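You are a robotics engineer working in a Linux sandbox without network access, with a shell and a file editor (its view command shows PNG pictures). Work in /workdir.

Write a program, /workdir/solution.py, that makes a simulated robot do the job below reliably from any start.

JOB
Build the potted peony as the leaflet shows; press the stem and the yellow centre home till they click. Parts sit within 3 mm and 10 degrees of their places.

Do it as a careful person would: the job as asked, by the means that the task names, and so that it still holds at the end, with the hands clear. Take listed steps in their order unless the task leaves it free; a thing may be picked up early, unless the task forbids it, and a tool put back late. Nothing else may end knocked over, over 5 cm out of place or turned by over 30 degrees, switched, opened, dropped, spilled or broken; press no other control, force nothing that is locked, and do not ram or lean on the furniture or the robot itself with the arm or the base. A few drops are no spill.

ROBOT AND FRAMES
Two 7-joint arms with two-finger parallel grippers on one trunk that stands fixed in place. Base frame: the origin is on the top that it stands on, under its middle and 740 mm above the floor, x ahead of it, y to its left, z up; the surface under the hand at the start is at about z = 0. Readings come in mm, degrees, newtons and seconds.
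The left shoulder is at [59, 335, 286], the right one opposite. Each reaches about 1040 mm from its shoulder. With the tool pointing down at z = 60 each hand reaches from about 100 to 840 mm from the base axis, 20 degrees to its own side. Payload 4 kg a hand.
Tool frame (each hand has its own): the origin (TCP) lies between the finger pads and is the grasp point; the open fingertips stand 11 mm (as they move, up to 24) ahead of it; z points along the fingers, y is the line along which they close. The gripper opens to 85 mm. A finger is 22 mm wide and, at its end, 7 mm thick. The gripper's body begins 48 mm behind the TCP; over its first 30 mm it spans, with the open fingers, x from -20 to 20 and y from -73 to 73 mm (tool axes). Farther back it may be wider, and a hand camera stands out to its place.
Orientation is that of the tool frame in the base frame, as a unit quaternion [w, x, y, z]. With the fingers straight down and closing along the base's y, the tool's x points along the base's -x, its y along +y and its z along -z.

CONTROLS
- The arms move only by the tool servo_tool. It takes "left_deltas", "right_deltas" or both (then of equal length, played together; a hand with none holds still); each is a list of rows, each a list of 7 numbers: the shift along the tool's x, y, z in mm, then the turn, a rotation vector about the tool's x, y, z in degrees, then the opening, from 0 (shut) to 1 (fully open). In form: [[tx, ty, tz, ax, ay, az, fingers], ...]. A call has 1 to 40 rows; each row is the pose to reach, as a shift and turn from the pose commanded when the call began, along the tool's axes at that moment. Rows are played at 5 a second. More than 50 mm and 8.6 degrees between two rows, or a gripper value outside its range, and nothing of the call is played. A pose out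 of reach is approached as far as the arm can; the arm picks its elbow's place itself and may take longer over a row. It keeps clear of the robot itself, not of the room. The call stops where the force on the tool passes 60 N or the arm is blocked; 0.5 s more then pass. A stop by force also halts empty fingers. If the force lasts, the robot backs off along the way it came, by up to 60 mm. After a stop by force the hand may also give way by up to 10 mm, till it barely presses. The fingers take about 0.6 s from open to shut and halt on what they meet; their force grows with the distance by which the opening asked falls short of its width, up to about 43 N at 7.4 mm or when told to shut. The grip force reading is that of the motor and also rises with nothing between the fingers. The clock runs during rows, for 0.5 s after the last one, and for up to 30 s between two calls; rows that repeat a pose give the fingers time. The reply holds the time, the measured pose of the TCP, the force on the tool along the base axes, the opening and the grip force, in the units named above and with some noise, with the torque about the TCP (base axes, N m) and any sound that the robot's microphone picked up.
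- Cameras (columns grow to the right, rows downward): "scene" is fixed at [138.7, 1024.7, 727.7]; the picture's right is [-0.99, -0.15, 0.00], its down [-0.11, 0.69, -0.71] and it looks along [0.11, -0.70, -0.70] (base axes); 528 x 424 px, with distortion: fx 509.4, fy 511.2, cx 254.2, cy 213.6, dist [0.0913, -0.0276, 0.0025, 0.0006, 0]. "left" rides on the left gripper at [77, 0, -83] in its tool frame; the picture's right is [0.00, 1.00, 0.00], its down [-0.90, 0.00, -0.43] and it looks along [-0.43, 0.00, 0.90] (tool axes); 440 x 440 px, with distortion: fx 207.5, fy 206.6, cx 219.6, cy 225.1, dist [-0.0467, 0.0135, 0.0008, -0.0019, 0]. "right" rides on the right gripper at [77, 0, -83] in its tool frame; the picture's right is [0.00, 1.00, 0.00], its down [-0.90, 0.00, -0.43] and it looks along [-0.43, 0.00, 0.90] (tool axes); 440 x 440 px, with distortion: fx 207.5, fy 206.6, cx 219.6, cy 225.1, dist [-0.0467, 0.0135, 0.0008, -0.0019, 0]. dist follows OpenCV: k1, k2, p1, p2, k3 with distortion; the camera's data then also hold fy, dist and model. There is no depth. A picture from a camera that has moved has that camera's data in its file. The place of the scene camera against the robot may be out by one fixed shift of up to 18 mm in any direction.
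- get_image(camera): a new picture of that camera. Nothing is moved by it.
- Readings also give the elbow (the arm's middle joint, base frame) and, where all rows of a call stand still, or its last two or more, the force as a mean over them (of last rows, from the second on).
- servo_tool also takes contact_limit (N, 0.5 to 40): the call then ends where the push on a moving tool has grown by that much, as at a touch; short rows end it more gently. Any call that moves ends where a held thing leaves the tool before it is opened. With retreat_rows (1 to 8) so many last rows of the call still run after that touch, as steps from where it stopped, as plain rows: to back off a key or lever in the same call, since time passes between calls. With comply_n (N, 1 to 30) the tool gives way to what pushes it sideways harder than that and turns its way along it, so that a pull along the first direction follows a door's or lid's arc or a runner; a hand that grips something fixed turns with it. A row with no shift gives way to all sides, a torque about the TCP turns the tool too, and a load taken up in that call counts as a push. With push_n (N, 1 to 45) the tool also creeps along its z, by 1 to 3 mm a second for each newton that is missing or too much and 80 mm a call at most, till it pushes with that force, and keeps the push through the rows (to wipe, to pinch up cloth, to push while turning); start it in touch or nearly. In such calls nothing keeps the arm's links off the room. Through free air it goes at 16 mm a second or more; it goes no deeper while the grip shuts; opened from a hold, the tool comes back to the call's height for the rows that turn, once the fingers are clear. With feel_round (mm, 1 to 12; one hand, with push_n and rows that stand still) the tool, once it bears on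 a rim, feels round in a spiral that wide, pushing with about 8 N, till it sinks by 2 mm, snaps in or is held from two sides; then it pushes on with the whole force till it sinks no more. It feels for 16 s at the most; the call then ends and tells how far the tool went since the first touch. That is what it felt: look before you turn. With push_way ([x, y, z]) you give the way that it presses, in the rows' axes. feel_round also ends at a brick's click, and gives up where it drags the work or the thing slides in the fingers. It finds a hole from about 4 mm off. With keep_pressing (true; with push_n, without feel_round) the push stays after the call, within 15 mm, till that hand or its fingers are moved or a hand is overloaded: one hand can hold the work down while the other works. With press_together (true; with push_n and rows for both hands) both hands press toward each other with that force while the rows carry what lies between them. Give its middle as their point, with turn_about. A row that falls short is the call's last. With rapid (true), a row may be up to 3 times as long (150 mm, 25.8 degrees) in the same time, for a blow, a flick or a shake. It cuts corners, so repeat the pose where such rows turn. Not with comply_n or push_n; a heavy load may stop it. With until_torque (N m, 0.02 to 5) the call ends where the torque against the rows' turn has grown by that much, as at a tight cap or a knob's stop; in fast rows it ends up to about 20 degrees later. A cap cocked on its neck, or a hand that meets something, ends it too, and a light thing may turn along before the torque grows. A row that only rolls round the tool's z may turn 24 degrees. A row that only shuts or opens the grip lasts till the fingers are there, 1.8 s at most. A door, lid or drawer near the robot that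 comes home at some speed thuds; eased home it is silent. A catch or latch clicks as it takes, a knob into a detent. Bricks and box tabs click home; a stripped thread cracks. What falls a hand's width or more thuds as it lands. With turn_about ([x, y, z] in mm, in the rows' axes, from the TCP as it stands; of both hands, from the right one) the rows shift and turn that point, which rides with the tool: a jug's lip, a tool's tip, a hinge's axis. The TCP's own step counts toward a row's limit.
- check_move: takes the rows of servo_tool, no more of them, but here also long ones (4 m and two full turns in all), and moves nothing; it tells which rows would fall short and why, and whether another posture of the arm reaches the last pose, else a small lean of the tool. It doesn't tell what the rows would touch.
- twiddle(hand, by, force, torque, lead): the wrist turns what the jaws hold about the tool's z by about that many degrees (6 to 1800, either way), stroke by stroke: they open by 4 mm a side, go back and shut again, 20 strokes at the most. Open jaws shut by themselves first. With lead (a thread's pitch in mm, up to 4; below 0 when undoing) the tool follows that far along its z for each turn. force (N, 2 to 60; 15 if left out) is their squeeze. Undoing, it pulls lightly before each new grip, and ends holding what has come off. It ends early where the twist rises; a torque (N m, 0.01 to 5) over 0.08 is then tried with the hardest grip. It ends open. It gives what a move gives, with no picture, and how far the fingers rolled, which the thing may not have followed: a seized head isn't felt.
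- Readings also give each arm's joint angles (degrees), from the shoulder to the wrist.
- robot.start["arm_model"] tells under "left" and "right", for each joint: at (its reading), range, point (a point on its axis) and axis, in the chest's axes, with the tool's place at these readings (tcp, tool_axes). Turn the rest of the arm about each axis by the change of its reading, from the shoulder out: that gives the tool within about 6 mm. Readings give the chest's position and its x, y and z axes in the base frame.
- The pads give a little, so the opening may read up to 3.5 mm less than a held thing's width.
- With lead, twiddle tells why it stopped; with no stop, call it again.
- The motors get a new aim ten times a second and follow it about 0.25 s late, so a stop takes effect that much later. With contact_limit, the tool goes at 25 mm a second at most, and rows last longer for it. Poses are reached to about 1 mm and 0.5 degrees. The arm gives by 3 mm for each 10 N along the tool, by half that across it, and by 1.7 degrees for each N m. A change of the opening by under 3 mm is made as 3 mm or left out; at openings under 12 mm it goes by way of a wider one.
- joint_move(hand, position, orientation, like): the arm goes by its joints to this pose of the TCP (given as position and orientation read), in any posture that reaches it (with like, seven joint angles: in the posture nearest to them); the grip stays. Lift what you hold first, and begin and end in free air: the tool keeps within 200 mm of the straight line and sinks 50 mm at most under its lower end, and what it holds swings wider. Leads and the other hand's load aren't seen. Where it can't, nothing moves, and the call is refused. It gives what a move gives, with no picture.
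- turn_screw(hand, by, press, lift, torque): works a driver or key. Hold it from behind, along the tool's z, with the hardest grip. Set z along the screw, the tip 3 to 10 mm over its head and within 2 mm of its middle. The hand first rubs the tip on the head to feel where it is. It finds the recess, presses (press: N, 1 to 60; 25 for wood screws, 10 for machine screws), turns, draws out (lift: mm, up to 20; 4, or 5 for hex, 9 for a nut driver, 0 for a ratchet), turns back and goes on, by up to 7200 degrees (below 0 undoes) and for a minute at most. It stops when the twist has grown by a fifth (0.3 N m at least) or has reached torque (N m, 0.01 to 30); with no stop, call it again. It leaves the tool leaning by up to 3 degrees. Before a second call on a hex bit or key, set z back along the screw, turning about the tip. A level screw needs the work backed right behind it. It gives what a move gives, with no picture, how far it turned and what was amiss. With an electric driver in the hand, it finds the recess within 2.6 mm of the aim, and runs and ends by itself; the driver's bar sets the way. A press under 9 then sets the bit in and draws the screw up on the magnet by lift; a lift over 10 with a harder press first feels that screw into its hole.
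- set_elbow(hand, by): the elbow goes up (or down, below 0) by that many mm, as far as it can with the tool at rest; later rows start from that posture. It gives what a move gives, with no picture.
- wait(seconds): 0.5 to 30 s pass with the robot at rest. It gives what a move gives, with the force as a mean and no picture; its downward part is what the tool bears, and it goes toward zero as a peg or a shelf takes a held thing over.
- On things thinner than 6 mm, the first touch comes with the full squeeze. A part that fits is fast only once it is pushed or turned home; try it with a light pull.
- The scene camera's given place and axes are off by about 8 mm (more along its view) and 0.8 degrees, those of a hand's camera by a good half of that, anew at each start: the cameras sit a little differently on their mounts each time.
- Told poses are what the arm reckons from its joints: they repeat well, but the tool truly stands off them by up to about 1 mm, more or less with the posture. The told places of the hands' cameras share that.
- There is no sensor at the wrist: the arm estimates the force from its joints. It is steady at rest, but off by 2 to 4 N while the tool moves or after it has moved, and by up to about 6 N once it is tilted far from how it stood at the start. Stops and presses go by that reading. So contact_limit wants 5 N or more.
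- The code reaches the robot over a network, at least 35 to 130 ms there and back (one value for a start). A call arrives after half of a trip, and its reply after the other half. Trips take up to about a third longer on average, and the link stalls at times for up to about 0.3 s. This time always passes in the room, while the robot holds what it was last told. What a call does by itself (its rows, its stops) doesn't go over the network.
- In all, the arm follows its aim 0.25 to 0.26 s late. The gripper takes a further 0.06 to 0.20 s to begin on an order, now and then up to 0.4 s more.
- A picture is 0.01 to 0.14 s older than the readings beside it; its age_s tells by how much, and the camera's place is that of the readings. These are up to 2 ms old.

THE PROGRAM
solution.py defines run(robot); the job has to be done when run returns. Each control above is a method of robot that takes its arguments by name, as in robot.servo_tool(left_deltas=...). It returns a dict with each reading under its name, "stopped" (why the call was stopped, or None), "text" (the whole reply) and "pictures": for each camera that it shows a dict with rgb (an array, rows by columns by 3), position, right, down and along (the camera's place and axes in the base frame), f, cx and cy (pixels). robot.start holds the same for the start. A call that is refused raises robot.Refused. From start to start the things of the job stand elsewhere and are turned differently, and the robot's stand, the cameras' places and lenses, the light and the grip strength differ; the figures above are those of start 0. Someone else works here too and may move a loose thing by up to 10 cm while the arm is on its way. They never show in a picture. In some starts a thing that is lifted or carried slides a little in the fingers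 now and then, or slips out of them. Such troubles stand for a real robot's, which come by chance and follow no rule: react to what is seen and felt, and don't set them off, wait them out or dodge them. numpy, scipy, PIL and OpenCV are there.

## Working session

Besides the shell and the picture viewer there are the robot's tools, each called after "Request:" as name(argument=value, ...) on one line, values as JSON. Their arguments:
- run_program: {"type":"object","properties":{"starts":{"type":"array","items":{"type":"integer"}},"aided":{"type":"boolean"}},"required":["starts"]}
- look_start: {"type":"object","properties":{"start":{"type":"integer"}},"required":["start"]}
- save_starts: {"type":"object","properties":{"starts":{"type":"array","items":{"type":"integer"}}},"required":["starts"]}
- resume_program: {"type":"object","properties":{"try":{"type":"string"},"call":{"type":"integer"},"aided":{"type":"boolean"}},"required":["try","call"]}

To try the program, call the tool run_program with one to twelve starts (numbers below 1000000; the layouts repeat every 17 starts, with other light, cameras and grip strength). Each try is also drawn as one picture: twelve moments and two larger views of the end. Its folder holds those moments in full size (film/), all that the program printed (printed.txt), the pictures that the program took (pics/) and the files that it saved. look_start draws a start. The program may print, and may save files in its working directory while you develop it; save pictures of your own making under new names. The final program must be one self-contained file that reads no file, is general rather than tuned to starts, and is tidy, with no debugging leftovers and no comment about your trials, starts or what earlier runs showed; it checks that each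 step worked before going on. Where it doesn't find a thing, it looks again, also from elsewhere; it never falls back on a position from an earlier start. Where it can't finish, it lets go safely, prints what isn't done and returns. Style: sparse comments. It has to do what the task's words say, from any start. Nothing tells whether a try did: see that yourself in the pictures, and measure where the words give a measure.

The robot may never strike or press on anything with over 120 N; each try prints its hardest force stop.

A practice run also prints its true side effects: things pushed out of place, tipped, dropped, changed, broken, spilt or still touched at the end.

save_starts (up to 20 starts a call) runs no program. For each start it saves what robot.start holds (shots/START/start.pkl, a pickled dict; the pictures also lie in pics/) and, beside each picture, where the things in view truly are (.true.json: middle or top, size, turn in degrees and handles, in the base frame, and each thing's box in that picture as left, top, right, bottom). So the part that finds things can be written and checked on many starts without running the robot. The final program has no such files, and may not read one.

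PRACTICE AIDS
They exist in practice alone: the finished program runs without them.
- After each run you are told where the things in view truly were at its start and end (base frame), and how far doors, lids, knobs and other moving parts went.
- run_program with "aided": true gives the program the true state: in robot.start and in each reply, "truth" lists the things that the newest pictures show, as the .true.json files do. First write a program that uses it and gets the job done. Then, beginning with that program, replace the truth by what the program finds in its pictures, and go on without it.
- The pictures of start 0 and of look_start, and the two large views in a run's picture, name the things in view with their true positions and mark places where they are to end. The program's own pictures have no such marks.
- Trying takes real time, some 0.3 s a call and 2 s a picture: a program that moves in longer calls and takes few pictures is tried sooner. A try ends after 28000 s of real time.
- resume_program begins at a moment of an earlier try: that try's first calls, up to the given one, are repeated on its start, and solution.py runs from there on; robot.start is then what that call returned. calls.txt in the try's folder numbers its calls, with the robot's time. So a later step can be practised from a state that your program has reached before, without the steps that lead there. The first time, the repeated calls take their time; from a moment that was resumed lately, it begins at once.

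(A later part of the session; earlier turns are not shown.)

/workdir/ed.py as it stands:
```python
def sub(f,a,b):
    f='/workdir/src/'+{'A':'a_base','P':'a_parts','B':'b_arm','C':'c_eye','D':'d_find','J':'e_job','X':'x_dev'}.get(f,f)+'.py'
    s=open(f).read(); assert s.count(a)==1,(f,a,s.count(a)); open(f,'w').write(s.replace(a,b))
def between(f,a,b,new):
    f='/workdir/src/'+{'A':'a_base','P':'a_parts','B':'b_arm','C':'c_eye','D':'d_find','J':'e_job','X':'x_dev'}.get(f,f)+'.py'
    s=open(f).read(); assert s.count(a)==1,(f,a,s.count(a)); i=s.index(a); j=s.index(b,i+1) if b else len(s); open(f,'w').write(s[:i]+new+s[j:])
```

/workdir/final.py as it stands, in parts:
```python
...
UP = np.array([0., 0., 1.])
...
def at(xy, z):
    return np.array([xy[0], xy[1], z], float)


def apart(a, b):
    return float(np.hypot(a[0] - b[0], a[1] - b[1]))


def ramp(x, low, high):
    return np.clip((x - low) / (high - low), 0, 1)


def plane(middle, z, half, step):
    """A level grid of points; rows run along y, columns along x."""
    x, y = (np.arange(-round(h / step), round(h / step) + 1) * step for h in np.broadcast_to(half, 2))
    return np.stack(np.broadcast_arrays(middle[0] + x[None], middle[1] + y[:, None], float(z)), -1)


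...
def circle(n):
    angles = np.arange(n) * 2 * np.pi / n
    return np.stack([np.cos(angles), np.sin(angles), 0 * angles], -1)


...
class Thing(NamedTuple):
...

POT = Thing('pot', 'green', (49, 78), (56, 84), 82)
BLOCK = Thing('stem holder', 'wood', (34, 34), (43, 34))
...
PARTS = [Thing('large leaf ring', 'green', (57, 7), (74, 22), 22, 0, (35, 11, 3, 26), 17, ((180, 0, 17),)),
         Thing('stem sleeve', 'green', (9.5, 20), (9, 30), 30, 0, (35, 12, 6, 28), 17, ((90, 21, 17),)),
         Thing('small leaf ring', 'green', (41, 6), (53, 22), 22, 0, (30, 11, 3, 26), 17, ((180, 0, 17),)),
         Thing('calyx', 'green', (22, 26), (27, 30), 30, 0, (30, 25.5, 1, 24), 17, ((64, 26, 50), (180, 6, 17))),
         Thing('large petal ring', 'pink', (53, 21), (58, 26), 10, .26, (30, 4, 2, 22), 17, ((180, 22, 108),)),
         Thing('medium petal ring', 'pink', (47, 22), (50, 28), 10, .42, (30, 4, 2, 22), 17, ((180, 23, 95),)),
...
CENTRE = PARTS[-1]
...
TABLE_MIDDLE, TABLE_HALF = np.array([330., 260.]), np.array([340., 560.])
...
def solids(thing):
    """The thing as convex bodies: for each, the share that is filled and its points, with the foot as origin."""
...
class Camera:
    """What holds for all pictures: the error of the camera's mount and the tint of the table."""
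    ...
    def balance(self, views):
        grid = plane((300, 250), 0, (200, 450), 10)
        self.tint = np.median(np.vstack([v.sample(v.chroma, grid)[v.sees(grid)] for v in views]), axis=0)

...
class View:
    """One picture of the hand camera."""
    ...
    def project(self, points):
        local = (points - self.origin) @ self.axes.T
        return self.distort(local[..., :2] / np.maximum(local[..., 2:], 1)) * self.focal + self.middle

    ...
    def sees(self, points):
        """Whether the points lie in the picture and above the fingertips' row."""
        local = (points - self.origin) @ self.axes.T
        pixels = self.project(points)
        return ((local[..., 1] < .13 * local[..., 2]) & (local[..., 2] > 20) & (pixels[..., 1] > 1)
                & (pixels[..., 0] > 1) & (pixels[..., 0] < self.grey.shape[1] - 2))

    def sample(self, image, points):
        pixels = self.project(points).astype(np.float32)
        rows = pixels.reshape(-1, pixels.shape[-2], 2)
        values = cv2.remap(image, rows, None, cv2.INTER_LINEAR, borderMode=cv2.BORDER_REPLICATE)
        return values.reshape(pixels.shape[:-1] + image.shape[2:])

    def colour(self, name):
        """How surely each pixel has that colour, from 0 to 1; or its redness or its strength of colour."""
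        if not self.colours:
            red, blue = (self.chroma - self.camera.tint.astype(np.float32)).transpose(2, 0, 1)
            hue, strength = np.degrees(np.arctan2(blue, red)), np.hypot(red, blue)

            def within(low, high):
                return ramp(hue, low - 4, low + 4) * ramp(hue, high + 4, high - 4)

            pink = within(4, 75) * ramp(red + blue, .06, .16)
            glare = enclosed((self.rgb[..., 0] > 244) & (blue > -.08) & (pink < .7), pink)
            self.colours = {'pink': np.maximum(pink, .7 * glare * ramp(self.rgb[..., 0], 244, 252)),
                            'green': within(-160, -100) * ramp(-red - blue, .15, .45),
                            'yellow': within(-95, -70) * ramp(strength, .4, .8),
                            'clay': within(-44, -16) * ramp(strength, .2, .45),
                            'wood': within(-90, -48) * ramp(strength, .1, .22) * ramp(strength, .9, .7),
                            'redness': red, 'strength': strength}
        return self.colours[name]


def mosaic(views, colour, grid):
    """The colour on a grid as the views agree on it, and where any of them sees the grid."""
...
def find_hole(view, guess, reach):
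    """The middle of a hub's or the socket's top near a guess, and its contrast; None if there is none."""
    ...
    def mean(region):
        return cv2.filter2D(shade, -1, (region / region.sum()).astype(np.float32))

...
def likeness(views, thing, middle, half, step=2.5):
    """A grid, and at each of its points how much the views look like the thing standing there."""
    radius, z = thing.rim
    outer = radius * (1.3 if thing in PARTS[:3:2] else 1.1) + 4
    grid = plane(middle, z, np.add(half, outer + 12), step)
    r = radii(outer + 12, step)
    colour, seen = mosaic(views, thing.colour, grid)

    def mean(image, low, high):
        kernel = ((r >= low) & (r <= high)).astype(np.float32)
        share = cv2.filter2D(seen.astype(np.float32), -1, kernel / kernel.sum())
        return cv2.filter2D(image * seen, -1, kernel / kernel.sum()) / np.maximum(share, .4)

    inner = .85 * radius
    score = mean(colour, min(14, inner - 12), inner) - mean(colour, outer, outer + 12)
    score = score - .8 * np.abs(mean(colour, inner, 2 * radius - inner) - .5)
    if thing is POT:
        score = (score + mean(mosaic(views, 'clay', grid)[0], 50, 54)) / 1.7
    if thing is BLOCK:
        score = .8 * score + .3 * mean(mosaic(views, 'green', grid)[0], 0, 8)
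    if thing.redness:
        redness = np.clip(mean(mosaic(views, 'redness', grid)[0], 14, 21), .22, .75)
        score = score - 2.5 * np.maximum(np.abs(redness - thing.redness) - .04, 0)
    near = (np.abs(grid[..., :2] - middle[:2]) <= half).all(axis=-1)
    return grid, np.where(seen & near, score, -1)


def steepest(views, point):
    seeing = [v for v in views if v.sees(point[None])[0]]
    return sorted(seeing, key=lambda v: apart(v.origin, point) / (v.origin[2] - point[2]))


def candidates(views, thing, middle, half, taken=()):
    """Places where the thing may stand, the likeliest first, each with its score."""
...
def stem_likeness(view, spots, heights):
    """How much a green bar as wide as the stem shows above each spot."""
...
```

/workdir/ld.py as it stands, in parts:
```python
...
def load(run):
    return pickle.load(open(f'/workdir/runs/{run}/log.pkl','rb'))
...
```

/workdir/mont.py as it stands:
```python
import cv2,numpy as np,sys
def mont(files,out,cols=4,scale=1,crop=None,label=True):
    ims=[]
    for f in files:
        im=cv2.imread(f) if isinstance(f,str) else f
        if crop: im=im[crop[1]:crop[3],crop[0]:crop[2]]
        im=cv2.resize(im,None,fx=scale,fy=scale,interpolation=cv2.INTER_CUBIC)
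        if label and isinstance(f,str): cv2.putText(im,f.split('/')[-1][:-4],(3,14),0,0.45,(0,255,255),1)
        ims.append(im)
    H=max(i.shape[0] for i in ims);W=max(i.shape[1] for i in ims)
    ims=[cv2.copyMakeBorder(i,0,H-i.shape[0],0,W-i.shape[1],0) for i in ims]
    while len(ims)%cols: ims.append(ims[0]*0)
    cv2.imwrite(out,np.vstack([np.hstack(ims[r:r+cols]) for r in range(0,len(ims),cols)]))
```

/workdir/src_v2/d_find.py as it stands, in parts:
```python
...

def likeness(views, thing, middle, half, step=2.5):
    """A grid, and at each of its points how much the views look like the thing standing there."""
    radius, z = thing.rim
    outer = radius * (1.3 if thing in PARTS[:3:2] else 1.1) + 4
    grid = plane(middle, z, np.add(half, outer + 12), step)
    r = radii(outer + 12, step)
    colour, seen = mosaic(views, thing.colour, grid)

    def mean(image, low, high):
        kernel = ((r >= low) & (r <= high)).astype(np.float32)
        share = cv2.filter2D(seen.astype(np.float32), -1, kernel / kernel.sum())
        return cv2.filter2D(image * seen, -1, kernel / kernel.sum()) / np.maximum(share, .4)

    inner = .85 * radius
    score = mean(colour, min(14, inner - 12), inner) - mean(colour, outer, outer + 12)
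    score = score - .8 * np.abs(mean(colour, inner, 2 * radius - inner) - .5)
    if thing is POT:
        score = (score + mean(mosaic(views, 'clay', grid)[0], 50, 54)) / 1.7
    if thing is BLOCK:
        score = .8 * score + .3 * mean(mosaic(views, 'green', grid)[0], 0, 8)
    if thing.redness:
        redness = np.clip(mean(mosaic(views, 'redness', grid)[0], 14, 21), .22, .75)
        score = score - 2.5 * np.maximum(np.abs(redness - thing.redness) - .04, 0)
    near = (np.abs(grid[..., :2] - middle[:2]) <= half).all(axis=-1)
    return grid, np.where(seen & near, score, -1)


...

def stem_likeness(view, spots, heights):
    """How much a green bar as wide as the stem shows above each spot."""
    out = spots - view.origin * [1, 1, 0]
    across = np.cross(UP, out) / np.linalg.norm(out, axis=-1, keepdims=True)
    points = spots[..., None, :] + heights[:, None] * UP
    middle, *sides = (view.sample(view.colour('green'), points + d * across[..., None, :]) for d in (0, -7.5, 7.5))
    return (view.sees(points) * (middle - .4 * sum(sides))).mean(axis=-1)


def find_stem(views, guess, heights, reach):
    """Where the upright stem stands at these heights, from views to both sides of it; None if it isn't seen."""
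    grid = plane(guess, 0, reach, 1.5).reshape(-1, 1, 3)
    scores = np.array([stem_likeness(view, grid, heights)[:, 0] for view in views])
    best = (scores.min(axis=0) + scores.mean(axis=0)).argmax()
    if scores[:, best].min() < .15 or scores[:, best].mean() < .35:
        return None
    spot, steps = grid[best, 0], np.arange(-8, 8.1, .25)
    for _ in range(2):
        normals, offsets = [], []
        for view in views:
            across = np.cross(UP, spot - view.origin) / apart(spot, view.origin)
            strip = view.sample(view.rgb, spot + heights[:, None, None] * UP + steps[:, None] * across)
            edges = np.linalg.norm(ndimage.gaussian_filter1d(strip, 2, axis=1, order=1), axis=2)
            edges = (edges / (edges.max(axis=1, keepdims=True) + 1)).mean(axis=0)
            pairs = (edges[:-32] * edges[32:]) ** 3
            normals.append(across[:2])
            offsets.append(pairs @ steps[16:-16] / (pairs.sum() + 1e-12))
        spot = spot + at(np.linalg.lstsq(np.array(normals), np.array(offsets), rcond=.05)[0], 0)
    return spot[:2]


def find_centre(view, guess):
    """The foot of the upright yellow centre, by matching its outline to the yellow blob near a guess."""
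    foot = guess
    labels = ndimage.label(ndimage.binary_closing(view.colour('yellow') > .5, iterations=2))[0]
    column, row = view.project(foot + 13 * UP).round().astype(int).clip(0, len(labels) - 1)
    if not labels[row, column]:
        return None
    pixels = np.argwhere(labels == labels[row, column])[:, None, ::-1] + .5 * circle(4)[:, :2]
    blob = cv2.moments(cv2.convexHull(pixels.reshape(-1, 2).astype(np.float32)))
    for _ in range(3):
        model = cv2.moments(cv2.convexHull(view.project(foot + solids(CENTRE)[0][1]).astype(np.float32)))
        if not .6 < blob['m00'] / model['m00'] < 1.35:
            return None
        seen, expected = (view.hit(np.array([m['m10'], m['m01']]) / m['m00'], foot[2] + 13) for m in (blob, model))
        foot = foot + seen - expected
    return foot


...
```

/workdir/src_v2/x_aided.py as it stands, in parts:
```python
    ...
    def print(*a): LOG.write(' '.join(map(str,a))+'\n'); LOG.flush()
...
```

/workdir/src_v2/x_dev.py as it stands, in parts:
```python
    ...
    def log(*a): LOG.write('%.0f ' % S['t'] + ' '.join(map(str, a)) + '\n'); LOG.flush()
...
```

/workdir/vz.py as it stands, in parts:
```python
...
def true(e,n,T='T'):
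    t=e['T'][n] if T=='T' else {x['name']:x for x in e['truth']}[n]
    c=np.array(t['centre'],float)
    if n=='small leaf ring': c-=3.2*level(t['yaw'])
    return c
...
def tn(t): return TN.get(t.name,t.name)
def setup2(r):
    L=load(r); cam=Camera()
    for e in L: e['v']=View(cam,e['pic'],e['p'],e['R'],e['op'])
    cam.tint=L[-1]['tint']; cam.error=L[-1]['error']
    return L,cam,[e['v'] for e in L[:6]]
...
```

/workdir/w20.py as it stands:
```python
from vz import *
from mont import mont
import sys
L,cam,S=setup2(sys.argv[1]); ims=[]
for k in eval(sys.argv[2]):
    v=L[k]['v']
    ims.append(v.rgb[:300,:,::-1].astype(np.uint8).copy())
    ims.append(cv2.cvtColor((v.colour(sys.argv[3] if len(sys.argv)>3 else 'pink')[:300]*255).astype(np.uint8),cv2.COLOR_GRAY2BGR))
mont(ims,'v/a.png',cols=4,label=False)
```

```bash
cd /workdir; python3 w20.py 027_start209 '[1,2,3,8,9,10]' wood; cat runs/027_start220/log.txt | grep -v heading | sed -n 20,100p | cut -c1-200
```

```text
160   feel False short 0.2 z 37.2 pick
163 picked stem sleeve [367.9 521.4] w 16.5 tilt 35 foot [13.   0.  36.2] pic 25
167   follow 0.30 [0. 0. 0. 0. 0.]
167   stem [404.7 399.8] pic 27
171   follow 0.30 [ 1.3 -0.7 -3.6  3.1  0.5]
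175   feel True short 138.7 z 286.2 thread
176   follow 0.26 [ 1.3 -0.7 -3.6  3.1  0.5]
179   feel True short 138.9 z 286.4 thread
180   follow 0.30 [ 1.3 -0.7 -3.6  3.1  0.5]
190   feel True short 5.4 z 152.9 thread
191   grip 22 22.0 [ 357.   13.  153. -114.   38.] [-44.  37. -13. 100. -21.  72. -36.]
194   threaded True
200   joint_move [ 51.9  -7.6   0.  141.6  -8.8  53.3 -40.2] [112.3 201.8 179.7]
200    -> [50.9, -7.7, -0.8, 141.6, -8.6, 53.3, -40.2]
210   feel False short -0.1 z 36.2 pick
213 picked small leaf ring [147. 197.] w 16.7 tilt 30 foot [14.   0.  33.9] pic 33
219   follow 0.42 [0. 0. 0. 0. 0.]
219   stem [404.7 399.9] pic 35
222   follow 0.38 [ 0.   0.2 -0.  -0.   0.1]
230   feel True short 3.5 z 182.8 thread
234   threaded True
240   joint_move [-97.5   9.2   0.  136.5 -13.1  40.6 -46.2] [ 77.2 549.3 136.7]
240    -> [-94.1, 9.3, 4.6, 136.5, -14.2, 41.0, -44.1]
245 PRINT Again: the calyx has moved or does not stand upright
254 PRINT Again: the calyx is not where it was
269   feel True short 1.5 z 52.4 pick
271 picked calyx [ 73.4 605.2] w 18.0 tilt 30 foot [23.7  0.  47.4] pic 42
278   follow 0.49 [0. 0. 0. 0. 0.]
278   stem [404.4 400.3] pic 44
281   follow 0.52 [0. 0. 0. 0. 0.]
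289   feel True short 3.0 z 220.9 thread
293   threaded True
298   set_elbow 48 [-31.  38. -61.  95.  34.  85.  -4.] -> [ -8.  26. -21.  95.  16.  76.  16.] rise 43 shift 0.4 dt 2.1
303   joint_move [ 16.2  25.7   0.  115.2  14.1  42.8  63. ] [425.6 276.7 116.1]
303    -> [15.0, 25.7, -1.3, 115.1, 15.0, 42.9, 62.5]
312   feel True short 1.6 z 31.2 pick
315 picked large petal ring [424.7 240.7] w 18.0 tilt 30 foot [12.3  0.  29.2] pic 48
324   follow 0.22 [ 0.1  0.1 -0.   0.1  0.7]
324   stem [404.8 400.4] pic 50
328   follow 0.21 [ 0.5  0.3 -0.3  0.4  2. ]
335   feel True short 3.4 z 229.7 thread
338   threaded True
352   feel True short 2.1 z 31.7 pick
355 picked medium petal ring [197.1 335.1] w 17.6 tilt 30 foot [12.9  0.  29.5] pic 54
362   follow 0.25 [0. 0. 0. 0. 0.]
362   stem [405.  400.1] pic 56
364   follow 0.24 [0. 0. 0. 0. 0.]
370   feel True short 3.3 z 240.3 thread
374   threaded True
379   set_elbow 40 [-43.  37.  57. 114. -43.  61. -16.] -> [-64.  28.  24. 114. -25.  50. -35.] rise 36 shift 0.5 dt 1.9
381   joint_move [-81.1  26.8   0.  112.8 -11.7  46.5 -49.2] [161.5 682.5 117. ]
381    -> [-80.0, 26.8, 1.4, 112.8, -12.3, 46.7, -48.5]
391   feel True short 2.6 z 32.2 pick
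393 picked small petal ring [134.5 704.5] w 17.6 tilt 30 foot [12.4  0.  30.3] pic 60
400   follow 0.34 [0. 0. 0. 0. 0.]
400   stem [404.7 400.5] pic 62
402   follow 0.20 [0. 0. 0. 0. 0.]
408   feel True short 2.9 z 250.3 thread
411   threaded True
422   feel False short 0.1 z 27.3 pick
425 picked tiny petal ring [240.9 631.5] w 53.7 tilt 30 foot [11.1  0.  25.2] pic 66
430   follow 0.44 [0. 0. 0. 0. 0.]
430   stem [404.7 400.9] pic 68
433   follow 0.29 [0. 0. 0. 0. 0.]
438   feel False short 0.3 z 263.7 thread
441   threaded False
442   mounted True
445   joint_move [-31.8  -3.3   0.  120.4 -11.3  62.2 -91.5] [311.1 422.6 258. ]
445    -> [-31.7, -3.3, 0.5, 120.3, -11.3, 62.3, -91.0]
447 PRINT Again: the yellow centre does not stand upright
458   mounted False
488   examine yellow centre [290.  452.5] (array([289.3, 451.2]), 0, 0) pic 82 [([289.0, 451.0, 13.0], 0)]
492   joint_move [-31.7  -3.6   0.  120.8 -11.2  61.6 -92.1] [310.8 422.9 257.3]
492    -> [-37.2, -3.4, -4.7, 120.7, -11.7, 61.7, -90.9]
501   feel False short 0.1 z 36.0 pick
504 picked yellow centre [289.3 452.1] w 23.5 tilt 30 foot [11.9  0.  34.8] pic 85
509   follow 0.44 [0. 0. 0. 0. 0.]
509   stem [404.7 400.5] pic 87
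511   follow 0.37 [0. 0. 0. 0. 0.]
514   !! [405.7, 407.4, 276.0] 23.5 stopped in row 5 (left hand): the force on the tool changed by as much as was asked; the commanded pose now li ['heard: snap']
514   feel True short 4.9 z 276.0 thread
```

View /workdir/v/a.png

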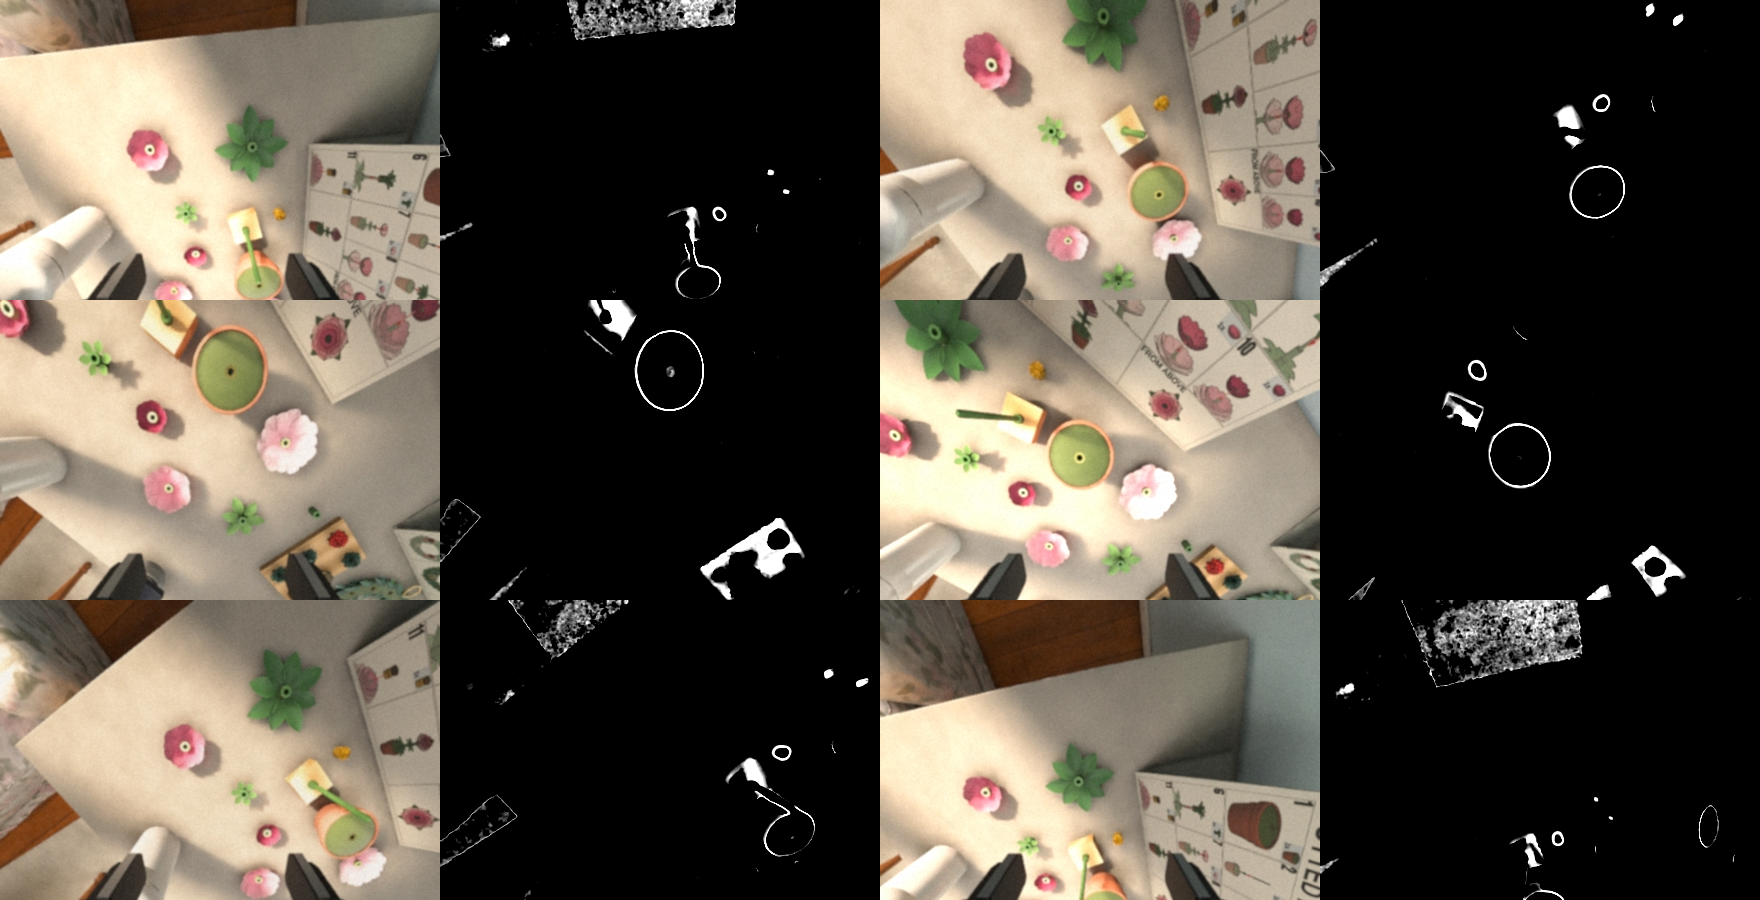

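```bash
cd /workdir; cat > w22.py <<'E'
from vz import *
import glob,sys,os,time
def stem_map(views, grid):
    heights=np.arange(60,191,16.)
    spots=grid*[1,1,0]
    total=sum(ndimage.maximum_filter(stem_likeness(v,spots,heights),3) for v in views)
    shown=sum(v.sees(spots[...,None,:]+heights[:,None]*UP).mean(axis=-1) for v in views)
    return total/np.maximum(shown,2)
runs=sorted(os.path.basename(os.path.dirname(f)) for pat in sys.argv[1:] for f in glob.glob(f'runs/{pat}*/log.pkl'))
seen=set()
for r in runs[::-1]:
    n=r.split('start')[1]
    if n in seen: continue
    seen.add(n)
    L,cam,S=setup2(r); T={}
    if not L[0]['truth']: continue
    for e in L[:12]:
        for t in e['truth'] or []: T.setdefault(t['name'],t)
    P=np.array(T['flower stem']['centre'][:2],float); out=[]
    for err in (cam.error,0*cam.error):
        cam.error=err
        g=plane(TABLE_MIDDLE,0,TABLE_HALF,2.5); t0=time.time()
        m=np.vstack([stem_map(S,g[k:k+80]) for k in range(0,len(g),80)]); d=np.hypot(g[...,0]-P[0],g[...,1]-P[1])
        k=np.where(d>45,m,-1).argmax(); j=m.argmax()
        out.append('%.2f off %.0f / %.2f %s  %.1fs'%(m[d<10].max(),d.ravel()[j],m[d>45].max(),g.reshape(-1,3)[k,:2],time.time()-t0))
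    C=candidates(S,BLOCK,TABLE_MIDDLE,TABLE_HALF)
    print(n,*out,'block',[(round(v,2),round(apart(p,P))) for v,p in C[:3]],flush=True)
    del L,S
E
python3 w22.py 027 023
```

```text
59 0.83 off 3 / 0.41 [380. 335.]  3.5s 0.82 off 8 / 0.41 [380.  337.5]  3.4s block [(0.92, 1), (0.33, 681)]
256 1.01 off 2 / 0.42 [247.5 -80. ]  3.3s 1.01 off 4 / 0.43 [262.5 -90. ]  3.0s block [(0.59, 2), (0.34, 663)]
253 1.00 off 2 / 0.43 [305. 245.]  2.5s 1.00 off 5 / 0.43 [302.5 250. ]  2.6s block [(0.83, 5), (0.34, 467)]
246 0.83 off 4 / 0.42 [340. 360.]  3.5s 0.78 off 6 / 0.47 [372.5 552.5]  3.4s block [(0.62, 7), (0.37, 682)]
220 0.96 off 1 / 0.49 [360. 515.]  3.3s 1.00 off 5 / 0.50 [365. 510.]  3.2s block [(0.69, 8), (0.32, 600)]
213 1.00 off 4 / 0.56 [267.5 -75. ]  2.6s 0.99 off 7 / 0.56 [270. -75.]  2.3s block [(0.73, 2), (0.39, 668), (0.32, 651)]
209 0.83 off 2 / 0.50 [387.5 200. ]  3.0s 0.79 off 7 / 0.49 [390. 205.]  3.3s block [(0.34, 580), (0.3, 5)]
206 0.93 off 2 / 0.38 [337.5 345. ]  2.5s 0.95 off 11 / 0.39 [375. 385.]  1.9s block [(0.76, 13)]
63 0.89 off 3 / 0.50 [290. -75.]  2.0s 0.87 off 11 / 0.51 [287.5 -75. ]  1.9s block [(0.83, 4), (0.34, 625), (0.3, 596)]
62 0.90 off 4 / 0.44 [347.5 340. ]  2.2s 0.91 off 2 / 0.45 [347.5 340. ]  2.2s block [(0.83, 1), (0.37, 675)]
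60 1.00 off 1 / 0.54 [275.  -72.5]  2.3s 1.00 off 5 / 0.56 [267.5 -75. ]  2.4s block [(0.91, 5), (0.3, 649)]
58 1.11 off 4 / 0.51 [410. 110.]  2.7s 1.00 off 6 / 0.48 [405.  112.5]  2.4s block [(0.75, 9)]
57 0.83 off 4 / 0.46 [402.5 290. ]  2.4s 0.86 off 7 / 0.47 [405. 295.]  2.3s block [(0.86, 5)]
56 0.73 off 4 / 0.56 [387.5 200. ]  2.5s 0.78 off 5 / 0.50 [387.5 197.5]  2.3s block [(0.83, 1), (0.31, 569)]
55 0.85 off 4 / 0.40 [377.5 185. ]  2.5s 0.87 off 3 / 0.41 [385.  192.5]  2.8s block [(0.75, 12)]
53 1.05 off 1 / 0.49 [360. 700.]  2.6s 1.00 off 6 / 0.46 [365.  692.5]  3.1s block [(0.84, 6)]
```

```bash
cd /workdir; python3 w20.py 027_start220 '[71,79,80,81,82,83]' yellow
```

```text
(no output)
```

View /workdir/v/a.png

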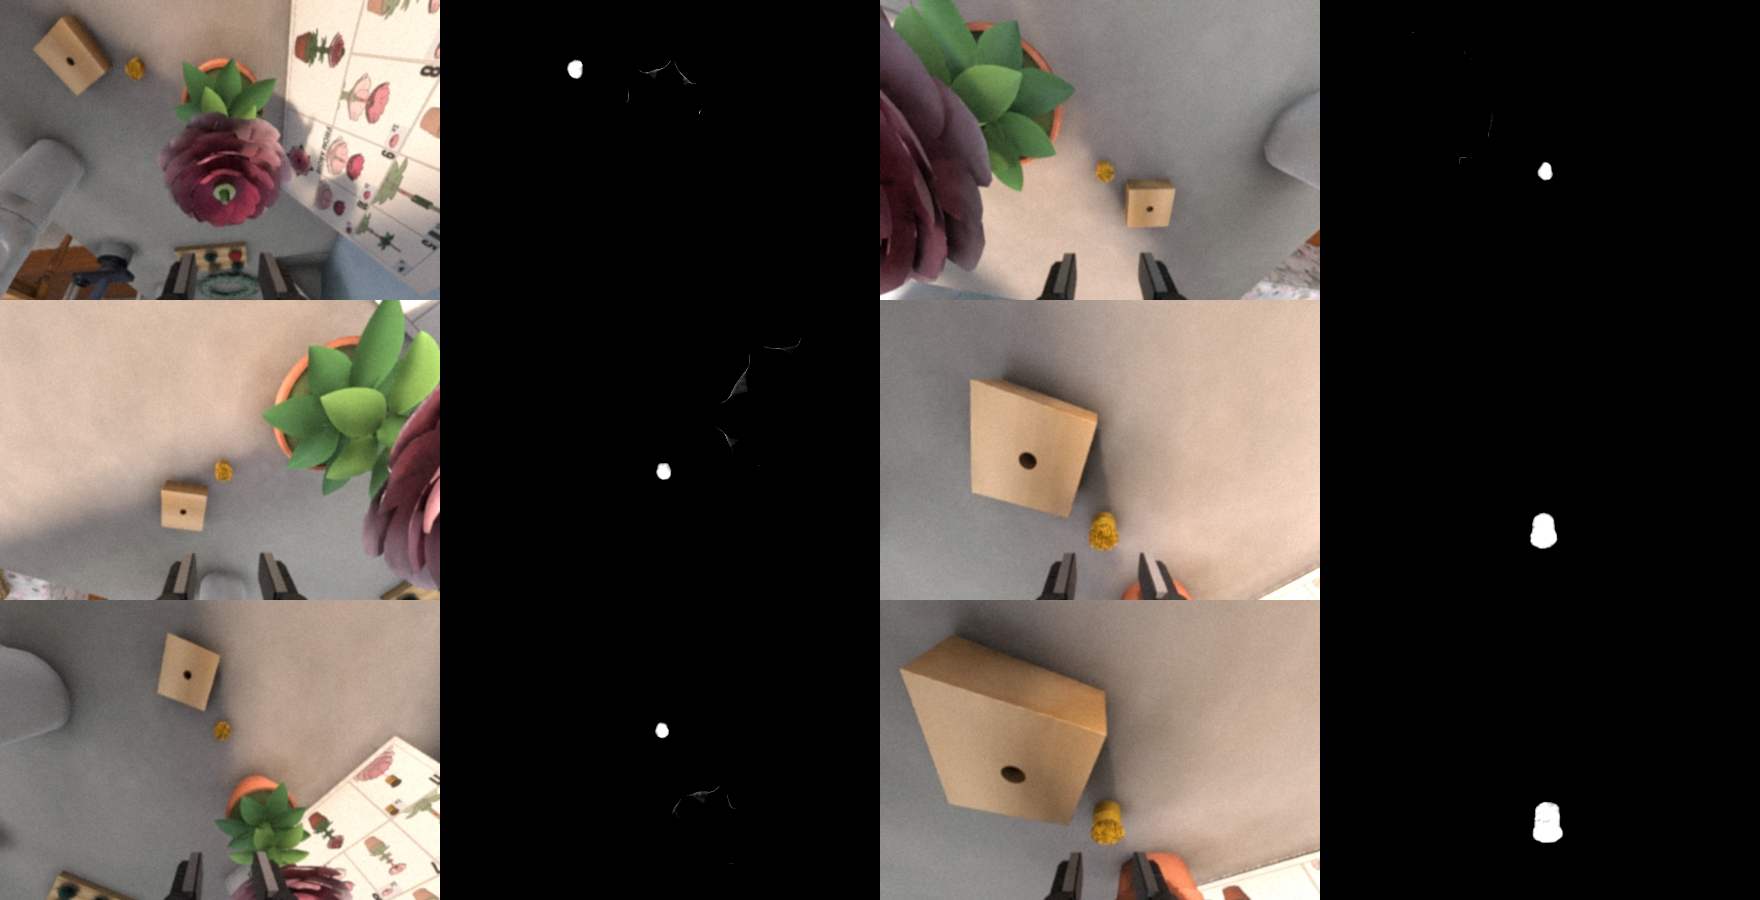

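```bash
cd /workdir; cat > w23.py <<'E'
from vz import *
import glob,sys,os
runs=sorted(os.path.basename(os.path.dirname(f)) for pat in sys.argv[1:] for f in glob.glob(f'runs/{pat}*/log.pkl'))
for r in runs:
    L,cam,S=setup2(r); out=[]
    for e in L:
        t={x['name']:x for x in e['truth'] or []}.get(tn(CENTRE))
        if e['built']==8 and t and t['centre'][2]<16 and apart(e['p'],t['centre'])<60 and e['op']>30:
            view=e['v']; foot=at(t['centre'],0)
            labels = ndimage.label(ndimage.binary_closing(view.colour('yellow') > .5, iterations=2))[0]
            column, row = view.project(foot + 13 * UP).round().astype(int).clip(0, len(labels) - 1)
            if not labels[row,column]: out.append('none'); continue
            pixels = np.argwhere(labels == labels[row, column])[:, None, ::-1] + .5 * circle(4)[:, :2]
            blob = cv2.moments(cv2.convexHull(pixels.reshape(-1, 2).astype(np.float32)))
            model = cv2.moments(cv2.convexHull(view.project(foot + solids(CENTRE)[0][1]).astype(np.float32)))
            out.append('%.2f(r%.1f d%.1f t%d)'%(blob['m00']/model['m00'],np.sqrt(model['m00']/np.pi),np.sqrt(blob['m00']/np.pi)-np.sqrt(model['m00']/np.pi),t['tilt']))
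    print(r,*out,flush=True); del L,S
E
python3 w23.py 027 023 022
```

```text
022_start51 0.86(r14.9 d-1.1 t0) 0.91(r20.1 d-0.9 t0)
022_start52 0.68(r8.8 d-1.6 t0) 0.92(r19.5 d-0.8 t0)
022_start54 0.71(r6.8 d-1.1 t0) 0.80(r9.2 d-0.9 t0)
022_start61 0.74(r8.8 d-1.2 t0) 0.81(r11.4 d-1.2 t0)
022_start64 0.80(r13.6 d-1.4 t0) 0.93(r20.3 d-0.7 t0)
022_start65 0.72(r6.9 d-1.0 t0) 0.91(r13.8 d-0.6 t0)
022_start66 0.88(r15.4 d-1.0 t0) 0.91(r18.8 d-0.9 t0)
022_start67 0.68(r9.1 d-1.6 t0) 0.94(r20.3 d-0.6 t0)
023_start53 0.70(r6.9 d-1.1 t0) 0.84(r11.5 d-0.9 t0) 0.93(r18.9 d-0.6 t0)
023_start55 0.83(r17.4 d-1.5 t0) 0.93(r21.8 d-0.8 t0)
023_start56 0.88(r15.1 d-0.9 t0) 0.87(r13.9 d-1.0 t0) 0.98(r20.9 d-0.2 t0)
023_start57 0.89(r16.6 d-1.0 t0) 0.96(r20.6 d-0.4 t0)
023_start58 0.81(r11.8 d-1.2 t0) 0.90(r20.3 d-1.1 t0)
023_start59
023_start60 0.88(r15.9 d-1.0 t0) 0.93(r19.9 d-0.7 t0)
023_start62 0.86(r14.0 d-1.0 t0) 0.95(r21.0 d-0.5 t0)
023_start63 0.83(r11.8 d-1.1 t0) 0.90(r20.4 d-1.0 t0)
027_start206 0.60(r7.2 d-1.6 t0) 0.91(r21.3 d-1.0 t0)
027_start209
027_start213 0.80(r12.1 d-1.3 t0) 0.89(r20.5 d-1.1 t0)
027_start220 0.59(r8.9 d-2.1 t0) 0.65(r9.9 d-1.9 t0) 0.65(r9.7 d-1.9 t0) 0.88(r16.7 d-1.1 t0) 0.64(r9.0 d-1.8 t0) 0.89(r19.1 d-1.1 t0)
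027_start246 0.92(r15.2 d-0.6 t0) 0.96(r18.8 d-0.4 t0)
027_start253 0.91(r16.4 d-0.8 t0) 0.96(r20.1 d-0.4 t0)
027_start256 0.79(r8.9 d-1.0 t0) 1.00(r19.2 d-0.0 t0)
027_start59 0.90(r15.8 d-0.8 t0) 0.94(r19.4 d-0.6 t0)
```

```bash
cd /workdir; cat > t.py <<'E'
from ed import *
between('D','def stem_likeness','def find_stem','')
sub('D',"""def likeness(views""",'''def stem_likeness(view, grid, heights):
    """How much a green bar as wide as the stem shows above each point of a grid, and how much of it is in view."""
    out = (grid - view.origin) * [1, 1, 0]
    across = np.cross(UP, out) / np.linalg.norm(out, axis=-1, keepdims=True)
    points = grid * [1, 1, 0] + heights[:, None, None, None] * UP
    middle, *sides = (view.sample(view.colour('green'), points + d * across) for d in (0, -7.5, 7.5))
    seen = view.sees(points)
    return (seen * (middle - .4 * sum(sides))).mean(axis=0), seen.mean(axis=0)


def likeness(views''')
sub('D',"""        score = .8 * score + .3 * mean(mosaic(views, 'green', grid)[0], 0, 8)
""","""        bars, shown = zip(*(stem_likeness(view, grid, np.arange(60, 191, 16.)) for view in views))
        stem = sum(ndimage.maximum_filter(bar, 3) for bar in bars) / np.maximum(sum(shown), 2)
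        score = np.maximum(.8 * score + .3 * mean(mosaic(views, 'green', grid)[0], 0, 8), stem - .2)
""")
sub('D',"""    grid = plane(guess, 0, reach, 1.5).reshape(-1, 1, 3)
    scores = np.array([stem_likeness(view, grid, heights)[:, 0] for view in views])
""","""    grid = plane(guess, 0, reach, 1.5)
    scores = np.array([stem_likeness(view, grid, heights)[0].ravel() for view in views])
""")
sub('D',"spot, steps = grid[best, 0], ","spot, steps = grid.reshape(-1, 3)[best], ")
sub('D',"if not .6 < blob['m00'] / model['m00'] < 1.35:","if not .78 < (np.sqrt(blob['m00']) + 2) / np.sqrt(model['m00']) < 1.22:")
E
cat ed.py; python3 t.py; grep -n -B3 -A8 "^def find_stem" src/d_find.py; cat > w22.py <<'E'
from vz import *
import glob,sys,os,time
runs=sorted(os.path.basename(os.path.dirname(f)) for pat in sys.argv[1:] for f in glob.glob(f'runs/{pat}*/log.pkl'))
for r in runs[::-1]:
    L,cam,S=setup2(r); T={}
    for e in L[:12]:
        for t in e['truth'] or []: T.setdefault(t['name'],t)
    out=[]
    for th in (BLOCK,POT):
        P=np.array(T[tn(th)]['centre'][:2],float); t0=time.time()
        C=candidates(S,th,TABLE_MIDDLE,TABLE_HALF); out.append([(round(v,2),round(apart(p,P))) for v,p in C[:3]])
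    print(r,*out,flush=True)
    del L,S
E
python3 w22.py 027 023
```

```text
def sub(f,a,b):
    f='/workdir/src/'+{'A':'a_base','P':'a_parts','B':'b_arm','C':'c_eye','D':'d_find','J':'e_job','X':'x_dev'}.get(f,f)+'.py'
    s=open(f).read(); assert s.count(a)==1,(f,a,s.count(a)); open(f,'w').write(s.replace(a,b))
def between(f,a,b,new):
    f='/workdir/src/'+{'A':'a_base','P':'a_parts','B':'b_arm','C':'c_eye','D':'d_find','J':'e_job','X':'x_dev'}.get(f,f)+'.py'
    s=open(f).read(); assert s.count(a)==1,(f,a,s.count(a)); i=s.index(a); j=s.index(b,i+1) if b else len(s); open(f,'w').write(s[:i]+new+s[j:])
128-    return obstacles
129-
130-
131:def find_stem(views, guess, heights, reach):
132-    """Where the upright stem stands at these heights, from views to both sides of it; None if it isn't seen."""
133-    grid = plane(guess, 0, reach, 1.5)
134-    scores = np.array([stem_likeness(view, grid, heights)[0].ravel() for view in views])
135-    best = (scores.min(axis=0) + scores.mean(axis=0)).argmax()
136-    if scores[:, best].min() < .15 or scores[:, best].mean() < .35:
137-        return None
138-    spot, steps = grid.reshape(-1, 3)[best], np.arange(-8, 8.1, .25)
139-    for _ in range(2):
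027_start59 [(0.9, 2), (0.33, 684)] [(0.69, 2), (0.48, 280)]
027_start256 [(0.81, 2), (0.34, 668), (0.3, 600)] [(0.6, 1), (0.41, 332)]
027_start253 [(0.82, 0), (0.35, 474)] [(0.7, 1), (0.35, 247)]
027_start246 [(0.65, 2), (0.38, 683)] [(0.64, 1), (0.48, 281)]
027_start220 [(0.76, 1), (0.76, 2), (0.33, 597)] [(0.6, 1), (0.44, 271)]
027_start213 [(0.8, 4), (0.8, 2), (0.8, 3)] [(0.72, 1), (0.4, 287)]
027_start209 [(0.63, 2), (0.34, 588)] [(0.55, 0), (0.32, 282)]
027_start206 [(0.75, 2)] [(0.74, 1), (0.48, 280)]
023_start63 [(0.83, 3), (0.34, 631)] [(0.74, 0), (0.38, 260)]
023_start62 [(0.84, 1), (0.37, 675)] [(0.73, 1), (0.46, 292)]
023_start60 [(0.89, 2), (0.34, 477), (0.34, 474)] [(0.78, 1), (0.41, 289)]
023_start59 [(0.88, 2), (0.34, 684)] [(0.69, 2), (0.47, 280)]
023_start58 [(0.91, 4), (0.91, 2), (0.91, 2)] [(0.8, 1), (0.31, 260)]
023_start57 [(0.85, 4)] [(0.77, 2), (0.48, 348)]
023_start56 [(0.86, 2), (0.36, 109), (0.36, 108)] [(0.8, 1), (0.43, 285)]
023_start55 [(0.81, 4)] [(0.72, 0), (0.37, 436)]
023_start53 [(0.85, 2)] [(0.81, 1), (0.49, 283)]
```

```bash
cd /workdir; cat > w24.py <<'E'
from vz import *
import glob,sys,os,time
runs=sorted(os.path.basename(os.path.dirname(f)) for pat in sys.argv[1:] for f in glob.glob(f'runs/{pat}*/log.pkl'))
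for r in runs[::-1]:
    L,cam,S=setup2(r); T={}
    for v in S:
        v.colour('green'); v.colours['c2']=ramp(v.colours['redness'],.03,.2)*(1-v.colours['pink'])
    C=candidates(S,POT,TABLE_MIDDLE,TABLE_HALF); out=[]
    for val,p in C[:2]:
        g=at(p,78)+np.arange(50,54.1)[:,None,None]*circle(60)
        g2=at(p,78)+np.arange(14,42.1,2)[:,None,None]*circle(60)
        out.append('%.2f clay %.2f c2 %.2f red %.2f green %.2f hole %.2f |'%(val,mosaic(S,'clay',g)[0].mean(),mosaic(S,'c2',g)[0].mean(),mosaic(S,'redness',g)[0].mean(),mosaic(S,'green',g2)[0].mean(),find_hole(steepest(S,at(p,82))[0],at(p,82),5)[1]))
    print(r,*out,flush=True)
    del L,S
E
python3 w24.py 027 023 022
```

```text
027_start59 0.69 clay 0.40 c2 0.81 red 0.24 green 0.99 hole 0.93 | 0.48 clay 0.00 c2 0.00 red -0.10 green 0.94 hole 0.87 |
027_start256 0.60 clay 0.26 c2 0.74 red 0.20 green 0.98 hole 1.11 | 0.41 clay 0.00 c2 0.00 red -0.13 green 0.85 hole 0.85 |
027_start253 0.70 clay 0.43 c2 0.95 red 0.26 green 0.98 hole 0.92 | 0.35 clay 0.00 c2 0.00 red -0.16 green 0.87 hole 0.44 |
027_start246 0.64 clay 0.32 c2 0.93 red 0.24 green 1.00 hole 1.28 | 0.48 clay 0.00 c2 0.00 red -0.12 green 0.95 hole 0.72 |
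027_start220 0.60 clay 0.73 c2 1.00 red 0.36 green 0.63 hole 0.77 | 0.44 clay 0.00 c2 0.18 red -0.04 green 0.95 hole 0.48 |
027_start213 0.72 clay 0.45 c2 0.92 red 0.27 green 1.00 hole 1.26 | 0.40 clay 0.00 c2 0.00 red -0.12 green 0.85 hole 0.87 |
027_start209 0.55 clay 0.16 c2 0.78 red 0.19 green 0.99 hole 0.80 | 0.32 clay 0.00 c2 0.00 red -0.15 green 0.92 hole 0.39 |
027_start206 0.74 clay 0.49 c2 0.95 red 0.28 green 1.00 hole 1.18 | 0.48 clay 0.00 c2 0.00 red -0.10 green 0.95 hole 0.69 |
023_start63 0.74 clay 0.48 c2 0.94 red 0.28 green 1.00 hole 1.13 | 0.38 clay 0.00 c2 0.00 red -0.12 green 0.88 hole 0.83 |
023_start62 0.73 clay 0.47 c2 0.94 red 0.27 green 1.00 hole 1.00 | 0.46 clay 0.00 c2 0.00 red -0.12 green 0.94 hole 0.60 |
023_start60 0.78 clay 0.52 c2 0.94 red 0.29 green 1.00 hole 1.52 | 0.41 clay 0.00 c2 0.00 red -0.11 green 0.85 hole 1.00 |
023_start59 0.69 clay 0.40 c2 0.80 red 0.24 green 0.99 hole 1.35 | 0.47 clay 0.00 c2 0.00 red -0.10 green 0.94 hole 0.84 |
023_start58 0.80 clay 0.54 c2 0.94 red 0.29 green 0.99 hole 1.27 | 0.31 clay 0.00 c2 0.00 red -0.12 green 0.83 hole 0.82 |
023_start57 0.77 clay 0.51 c2 0.94 red 0.29 green 0.99 hole 1.12 | 0.48 clay 0.00 c2 0.00 red -0.12 green 0.95 hole 0.64 |
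023_start56 0.80 clay 0.55 c2 0.94 red 0.30 green 1.00 hole 1.03 | 0.43 clay 0.00 c2 0.00 red -0.16 green 0.94 hole 0.65 |
023_start55 0.72 clay 0.48 c2 0.95 red 0.28 green 0.99 hole 1.16 | 0.37 clay 0.00 c2 0.00 red -0.12 green 0.91 hole 0.42 |
023_start53 0.81 clay 0.61 c2 0.98 red 0.32 green 1.00 hole 1.42 | 0.49 clay 0.00 c2 0.04 red -0.09 green 0.95 hole 0.94 |
022_start67 0.74 clay 0.50 c2 0.96 red 0.29 green 1.00 hole 0.83 | 0.42 clay 0.00 c2 0.00 red -0.10 green 0.95 hole 0.44 |
022_start66 0.73 clay 0.48 c2 0.94 red 0.28 green 0.98 hole 1.02 | -0.11 clay 0.00 c2 0.00 red -0.16 green 0.86 hole 0.00 |
022_start65 0.69 clay 0.44 c2 0.90 red 0.26 green 0.97 hole 1.25 | 0.38 clay 0.00 c2 0.00 red -0.16 green 0.88 hole 0.84 |
022_start64 0.75 clay 0.54 c2 0.97 red 0.30 green 0.99 hole 1.41 | 0.47 clay 0.00 c2 0.00 red -0.13 green 0.95 hole 0.50 |
022_start61 0.72 clay 0.47 c2 0.96 red 0.28 green 0.99 hole 1.63 | 0.46 clay 0.00 c2 0.00 red -0.14 green 0.92 hole 0.60 |
022_start54 0.75 clay 0.50 c2 0.97 red 0.29 green 1.00 hole 1.23 | 0.47 clay 0.00 c2 0.00 red -0.13 green 0.94 hole 0.74 |
022_start52 0.74 clay 0.52 c2 0.96 red 0.29 green 0.99 hole 0.98 | 0.41 clay 0.00 c2 0.00 red -0.11 green 0.85 hole 0.50 |
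022_start51 0.75 clay 0.50 c2 0.95 red 0.28 green 1.00 hole 1.46 | 0.47 clay 0.00 c2 0.00 red -0.12 green 0.92 hole 0.71 |
```

```bash
cd /workdir; cat > w25.py <<'E'
from vz import *
import glob,sys,os,pickle,json
R={}
for s in list(range(17))+list(range(200,260)):
    st=pickle.load(open(f'shots/{s}/start.pkl','rb')); cam=Camera()
    v=View(cam,st['pictures']['left'],np.array(st['left_position']),np.eye(3),85); cam.balance([v])
    T=json.load(open(f'shots/{s}/pics/000_left.true.json'))
    T=T if isinstance(T,list) else T['things']
    red, blue = (v.chroma - cam.tint.astype(np.float32)).transpose(2, 0, 1)
    for t in T:
        th=[x for x in PARTS+[POT,BLOCK] if tn(x)==t['name']]
        if not th: continue
        th=th[0]; c=t['centre']
        lo,hi,z={'pot':(14,36,80),'stem holder':(14,24,34),'yellow centre':(0,4,20),'stem sleeve':(6,7,25),'calyx':(10,14,26)}.get(th.name,(15,th.rim[0]*.7,th.rim[1]*.6))
        if th is BLOCK: continue
        g=at(c,z)+np.linspace(lo,hi,5)[:,None,None]*circle(24)
        if not v.sees(g).all(): continue
        r,b=np.median(v.sample(red,g)),np.median(v.sample(blue,g))
        R.setdefault(th.name,[]).append((np.degrees(np.arctan2(b,r)),np.hypot(r,b),v.sample(v.colour(th.colour),g).mean(),s))
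for k,v in R.items():
    v=np.array(v); print('%-18s n %d hue'%(k,len(v)),np.percentile(v[:,0],[0,5,50,95,100]).round(),'str',np.percentile(v[:,1],[0,5,50,100]).round(2),'cover',np.sort(v[:,2])[:4].round(2),v[v[:,2].argsort()[:4],3])
E
python3 w25.py
```

```text
pot                n 55 hue [-132. -124. -119. -116. -112.] str [0.28 0.3  0.36 0.41] cover [0.68 0.68 0.75 0.75] [209. 246. 202.   1.]
large leaf ring    n 70 hue [-147. -144. -140. -138. -135.] str [0.45 0.47 0.51 0.58] cover [0.96 0.97 0.97 0.97] [238.   7. 203. 249.]
stem sleeve        n 49 hue [-156. -148. -135. -121.  152.] str [0.03 0.04 0.26 0.46] cover [0.17 0.18 0.23 0.3 ] [  7. 216. 203. 205.]
small leaf ring    n 5 hue [-135. -134. -130. -128. -128.] str [0.49 0.49 0.49 0.51] cover [0.87 0.92 0.93 0.98] [231. 238.   0. 218.]
calyx              n 56 hue [-140. -135. -133. -130. -125.] str [0.35 0.38 0.43 0.51] cover [0.67 0.75 0.78 0.81] [238. 246. 207.  11.]
medium petal ring  n 32 hue [23. 23. 24. 28. 29.] str [0.37 0.39 0.44 0.47] cover [0.9  0.9  0.91 0.91] [204. 220. 259. 232.]
tiny petal ring    n 55 hue [-27.  15.  23.  26.  27.] str [0.14 0.36 0.8  0.91] cover [0.39 0.48 0.67 0.67] [  7. 206. 203. 216.]
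yellow centre      n 53 hue [-80. -79. -77. -70. -66.] str [0.22 0.49 1.09 1.51] cover [0.07 0.1  0.15 0.34] [203. 205. 202. 220.]
small petal ring   n 34 hue [22. 24. 25. 27. 29.] str [0.66 0.66 0.69 0.72] cover [0.9  0.9  0.9  0.91] [231.   4.   8. 202.]
large petal ring   n 18 hue [27. 27. 29. 45. 49.] str [0.16 0.16 0.25 0.27] cover [0.81 0.9  0.91 0.92] [  3. 204. 212.   4.]
```

```bash
cd /workdir; cat > t.py <<'E'
from ed import *
sub('C',"""                            'clay': within(-44, -16) * ramp(strength, .2, .45),
""","""                            'moss': within(-155, -88) * ramp(strength, .15, .3),
                            'clay': ramp(red, .03, .2) * (1 - pink),
""")
sub('P',"Thing('pot', 'green'","Thing('pot', 'moss'")
sub('D',"score = (score + mean(mosaic(views, 'clay', grid)[0], 50, 54)) / 1.7","score = (score + mean(mosaic(views, 'clay', grid)[0], 50, 54) - .4) / 1.3")
E
python3 t.py; python3 w22.py 027 023 022
```

```text
027_start59 [(0.9, 2), (0.33, 684)] [(0.93, 2), (0.31, 280)]
027_start256 [(0.81, 2), (0.34, 668), (0.3, 600)] [(0.89, 1)]
027_start253 [(0.82, 0), (0.35, 474)] [(1.04, 1)]
027_start246 [(0.65, 2), (0.38, 683)] [(1.02, 1), (0.31, 281)]
027_start220 [(0.76, 1), (0.76, 2), (0.33, 597)] [(1.02, 1), (0.41, 271)]
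027_start213 [(0.8, 4), (0.8, 2), (0.8, 3)] [(1.03, 1)]
027_start209 [(0.63, 2), (0.34, 588)] [(0.91, 0)]
027_start206 [(0.75, 2)] [(1.05, 1), (0.32, 280)]
023_start63 [(0.83, 3), (0.34, 631)] [(1.05, 0)]
023_start62 [(0.84, 1), (0.37, 675)] [(1.04, 1)]
023_start60 [(0.89, 2), (0.34, 477), (0.34, 474)] [(1.07, 1)]
023_start59 [(0.88, 2), (0.34, 684)] [(0.93, 2), (0.31, 280)]
023_start58 [(0.91, 4), (0.91, 2), (0.91, 2)] [(1.07, 1)]
023_start57 [(0.85, 4)] [(1.07, 2), (0.32, 348)]
023_start56 [(0.86, 2), (0.36, 109), (0.36, 108)] [(1.06, 1)]
023_start55 [(0.81, 4)] [(1.02, 0)]
023_start53 [(0.85, 2)] [(1.06, 1), (0.35, 283)]
022_start67 [(0.88, 2), (0.35, 602)] [(1.05, 1), (0.25, 269)]
022_start66 [(0.85, 3)] [(1.03, 1)]
022_start65 [(0.86, 0), (0.35, 643)] [(1.0, 1)]
022_start64 [(0.87, 4), (0.3, 673)] [(1.04, 1), (0.31, 301)]
022_start61 [(0.9, 2), (0.35, 182), (0.35, 182)] [(1.05, 0)]
022_start54 [(0.89, 3), (0.32, 671), (0.3, 647)] [(1.06, 1), (0.31, 272)]
022_start52 [(0.87, 2), (0.33, 669)] [(1.03, 1)]
022_start51 [(0.83, 3), (0.3, 58), (0.3, 60)] [(1.06, 1)]
```

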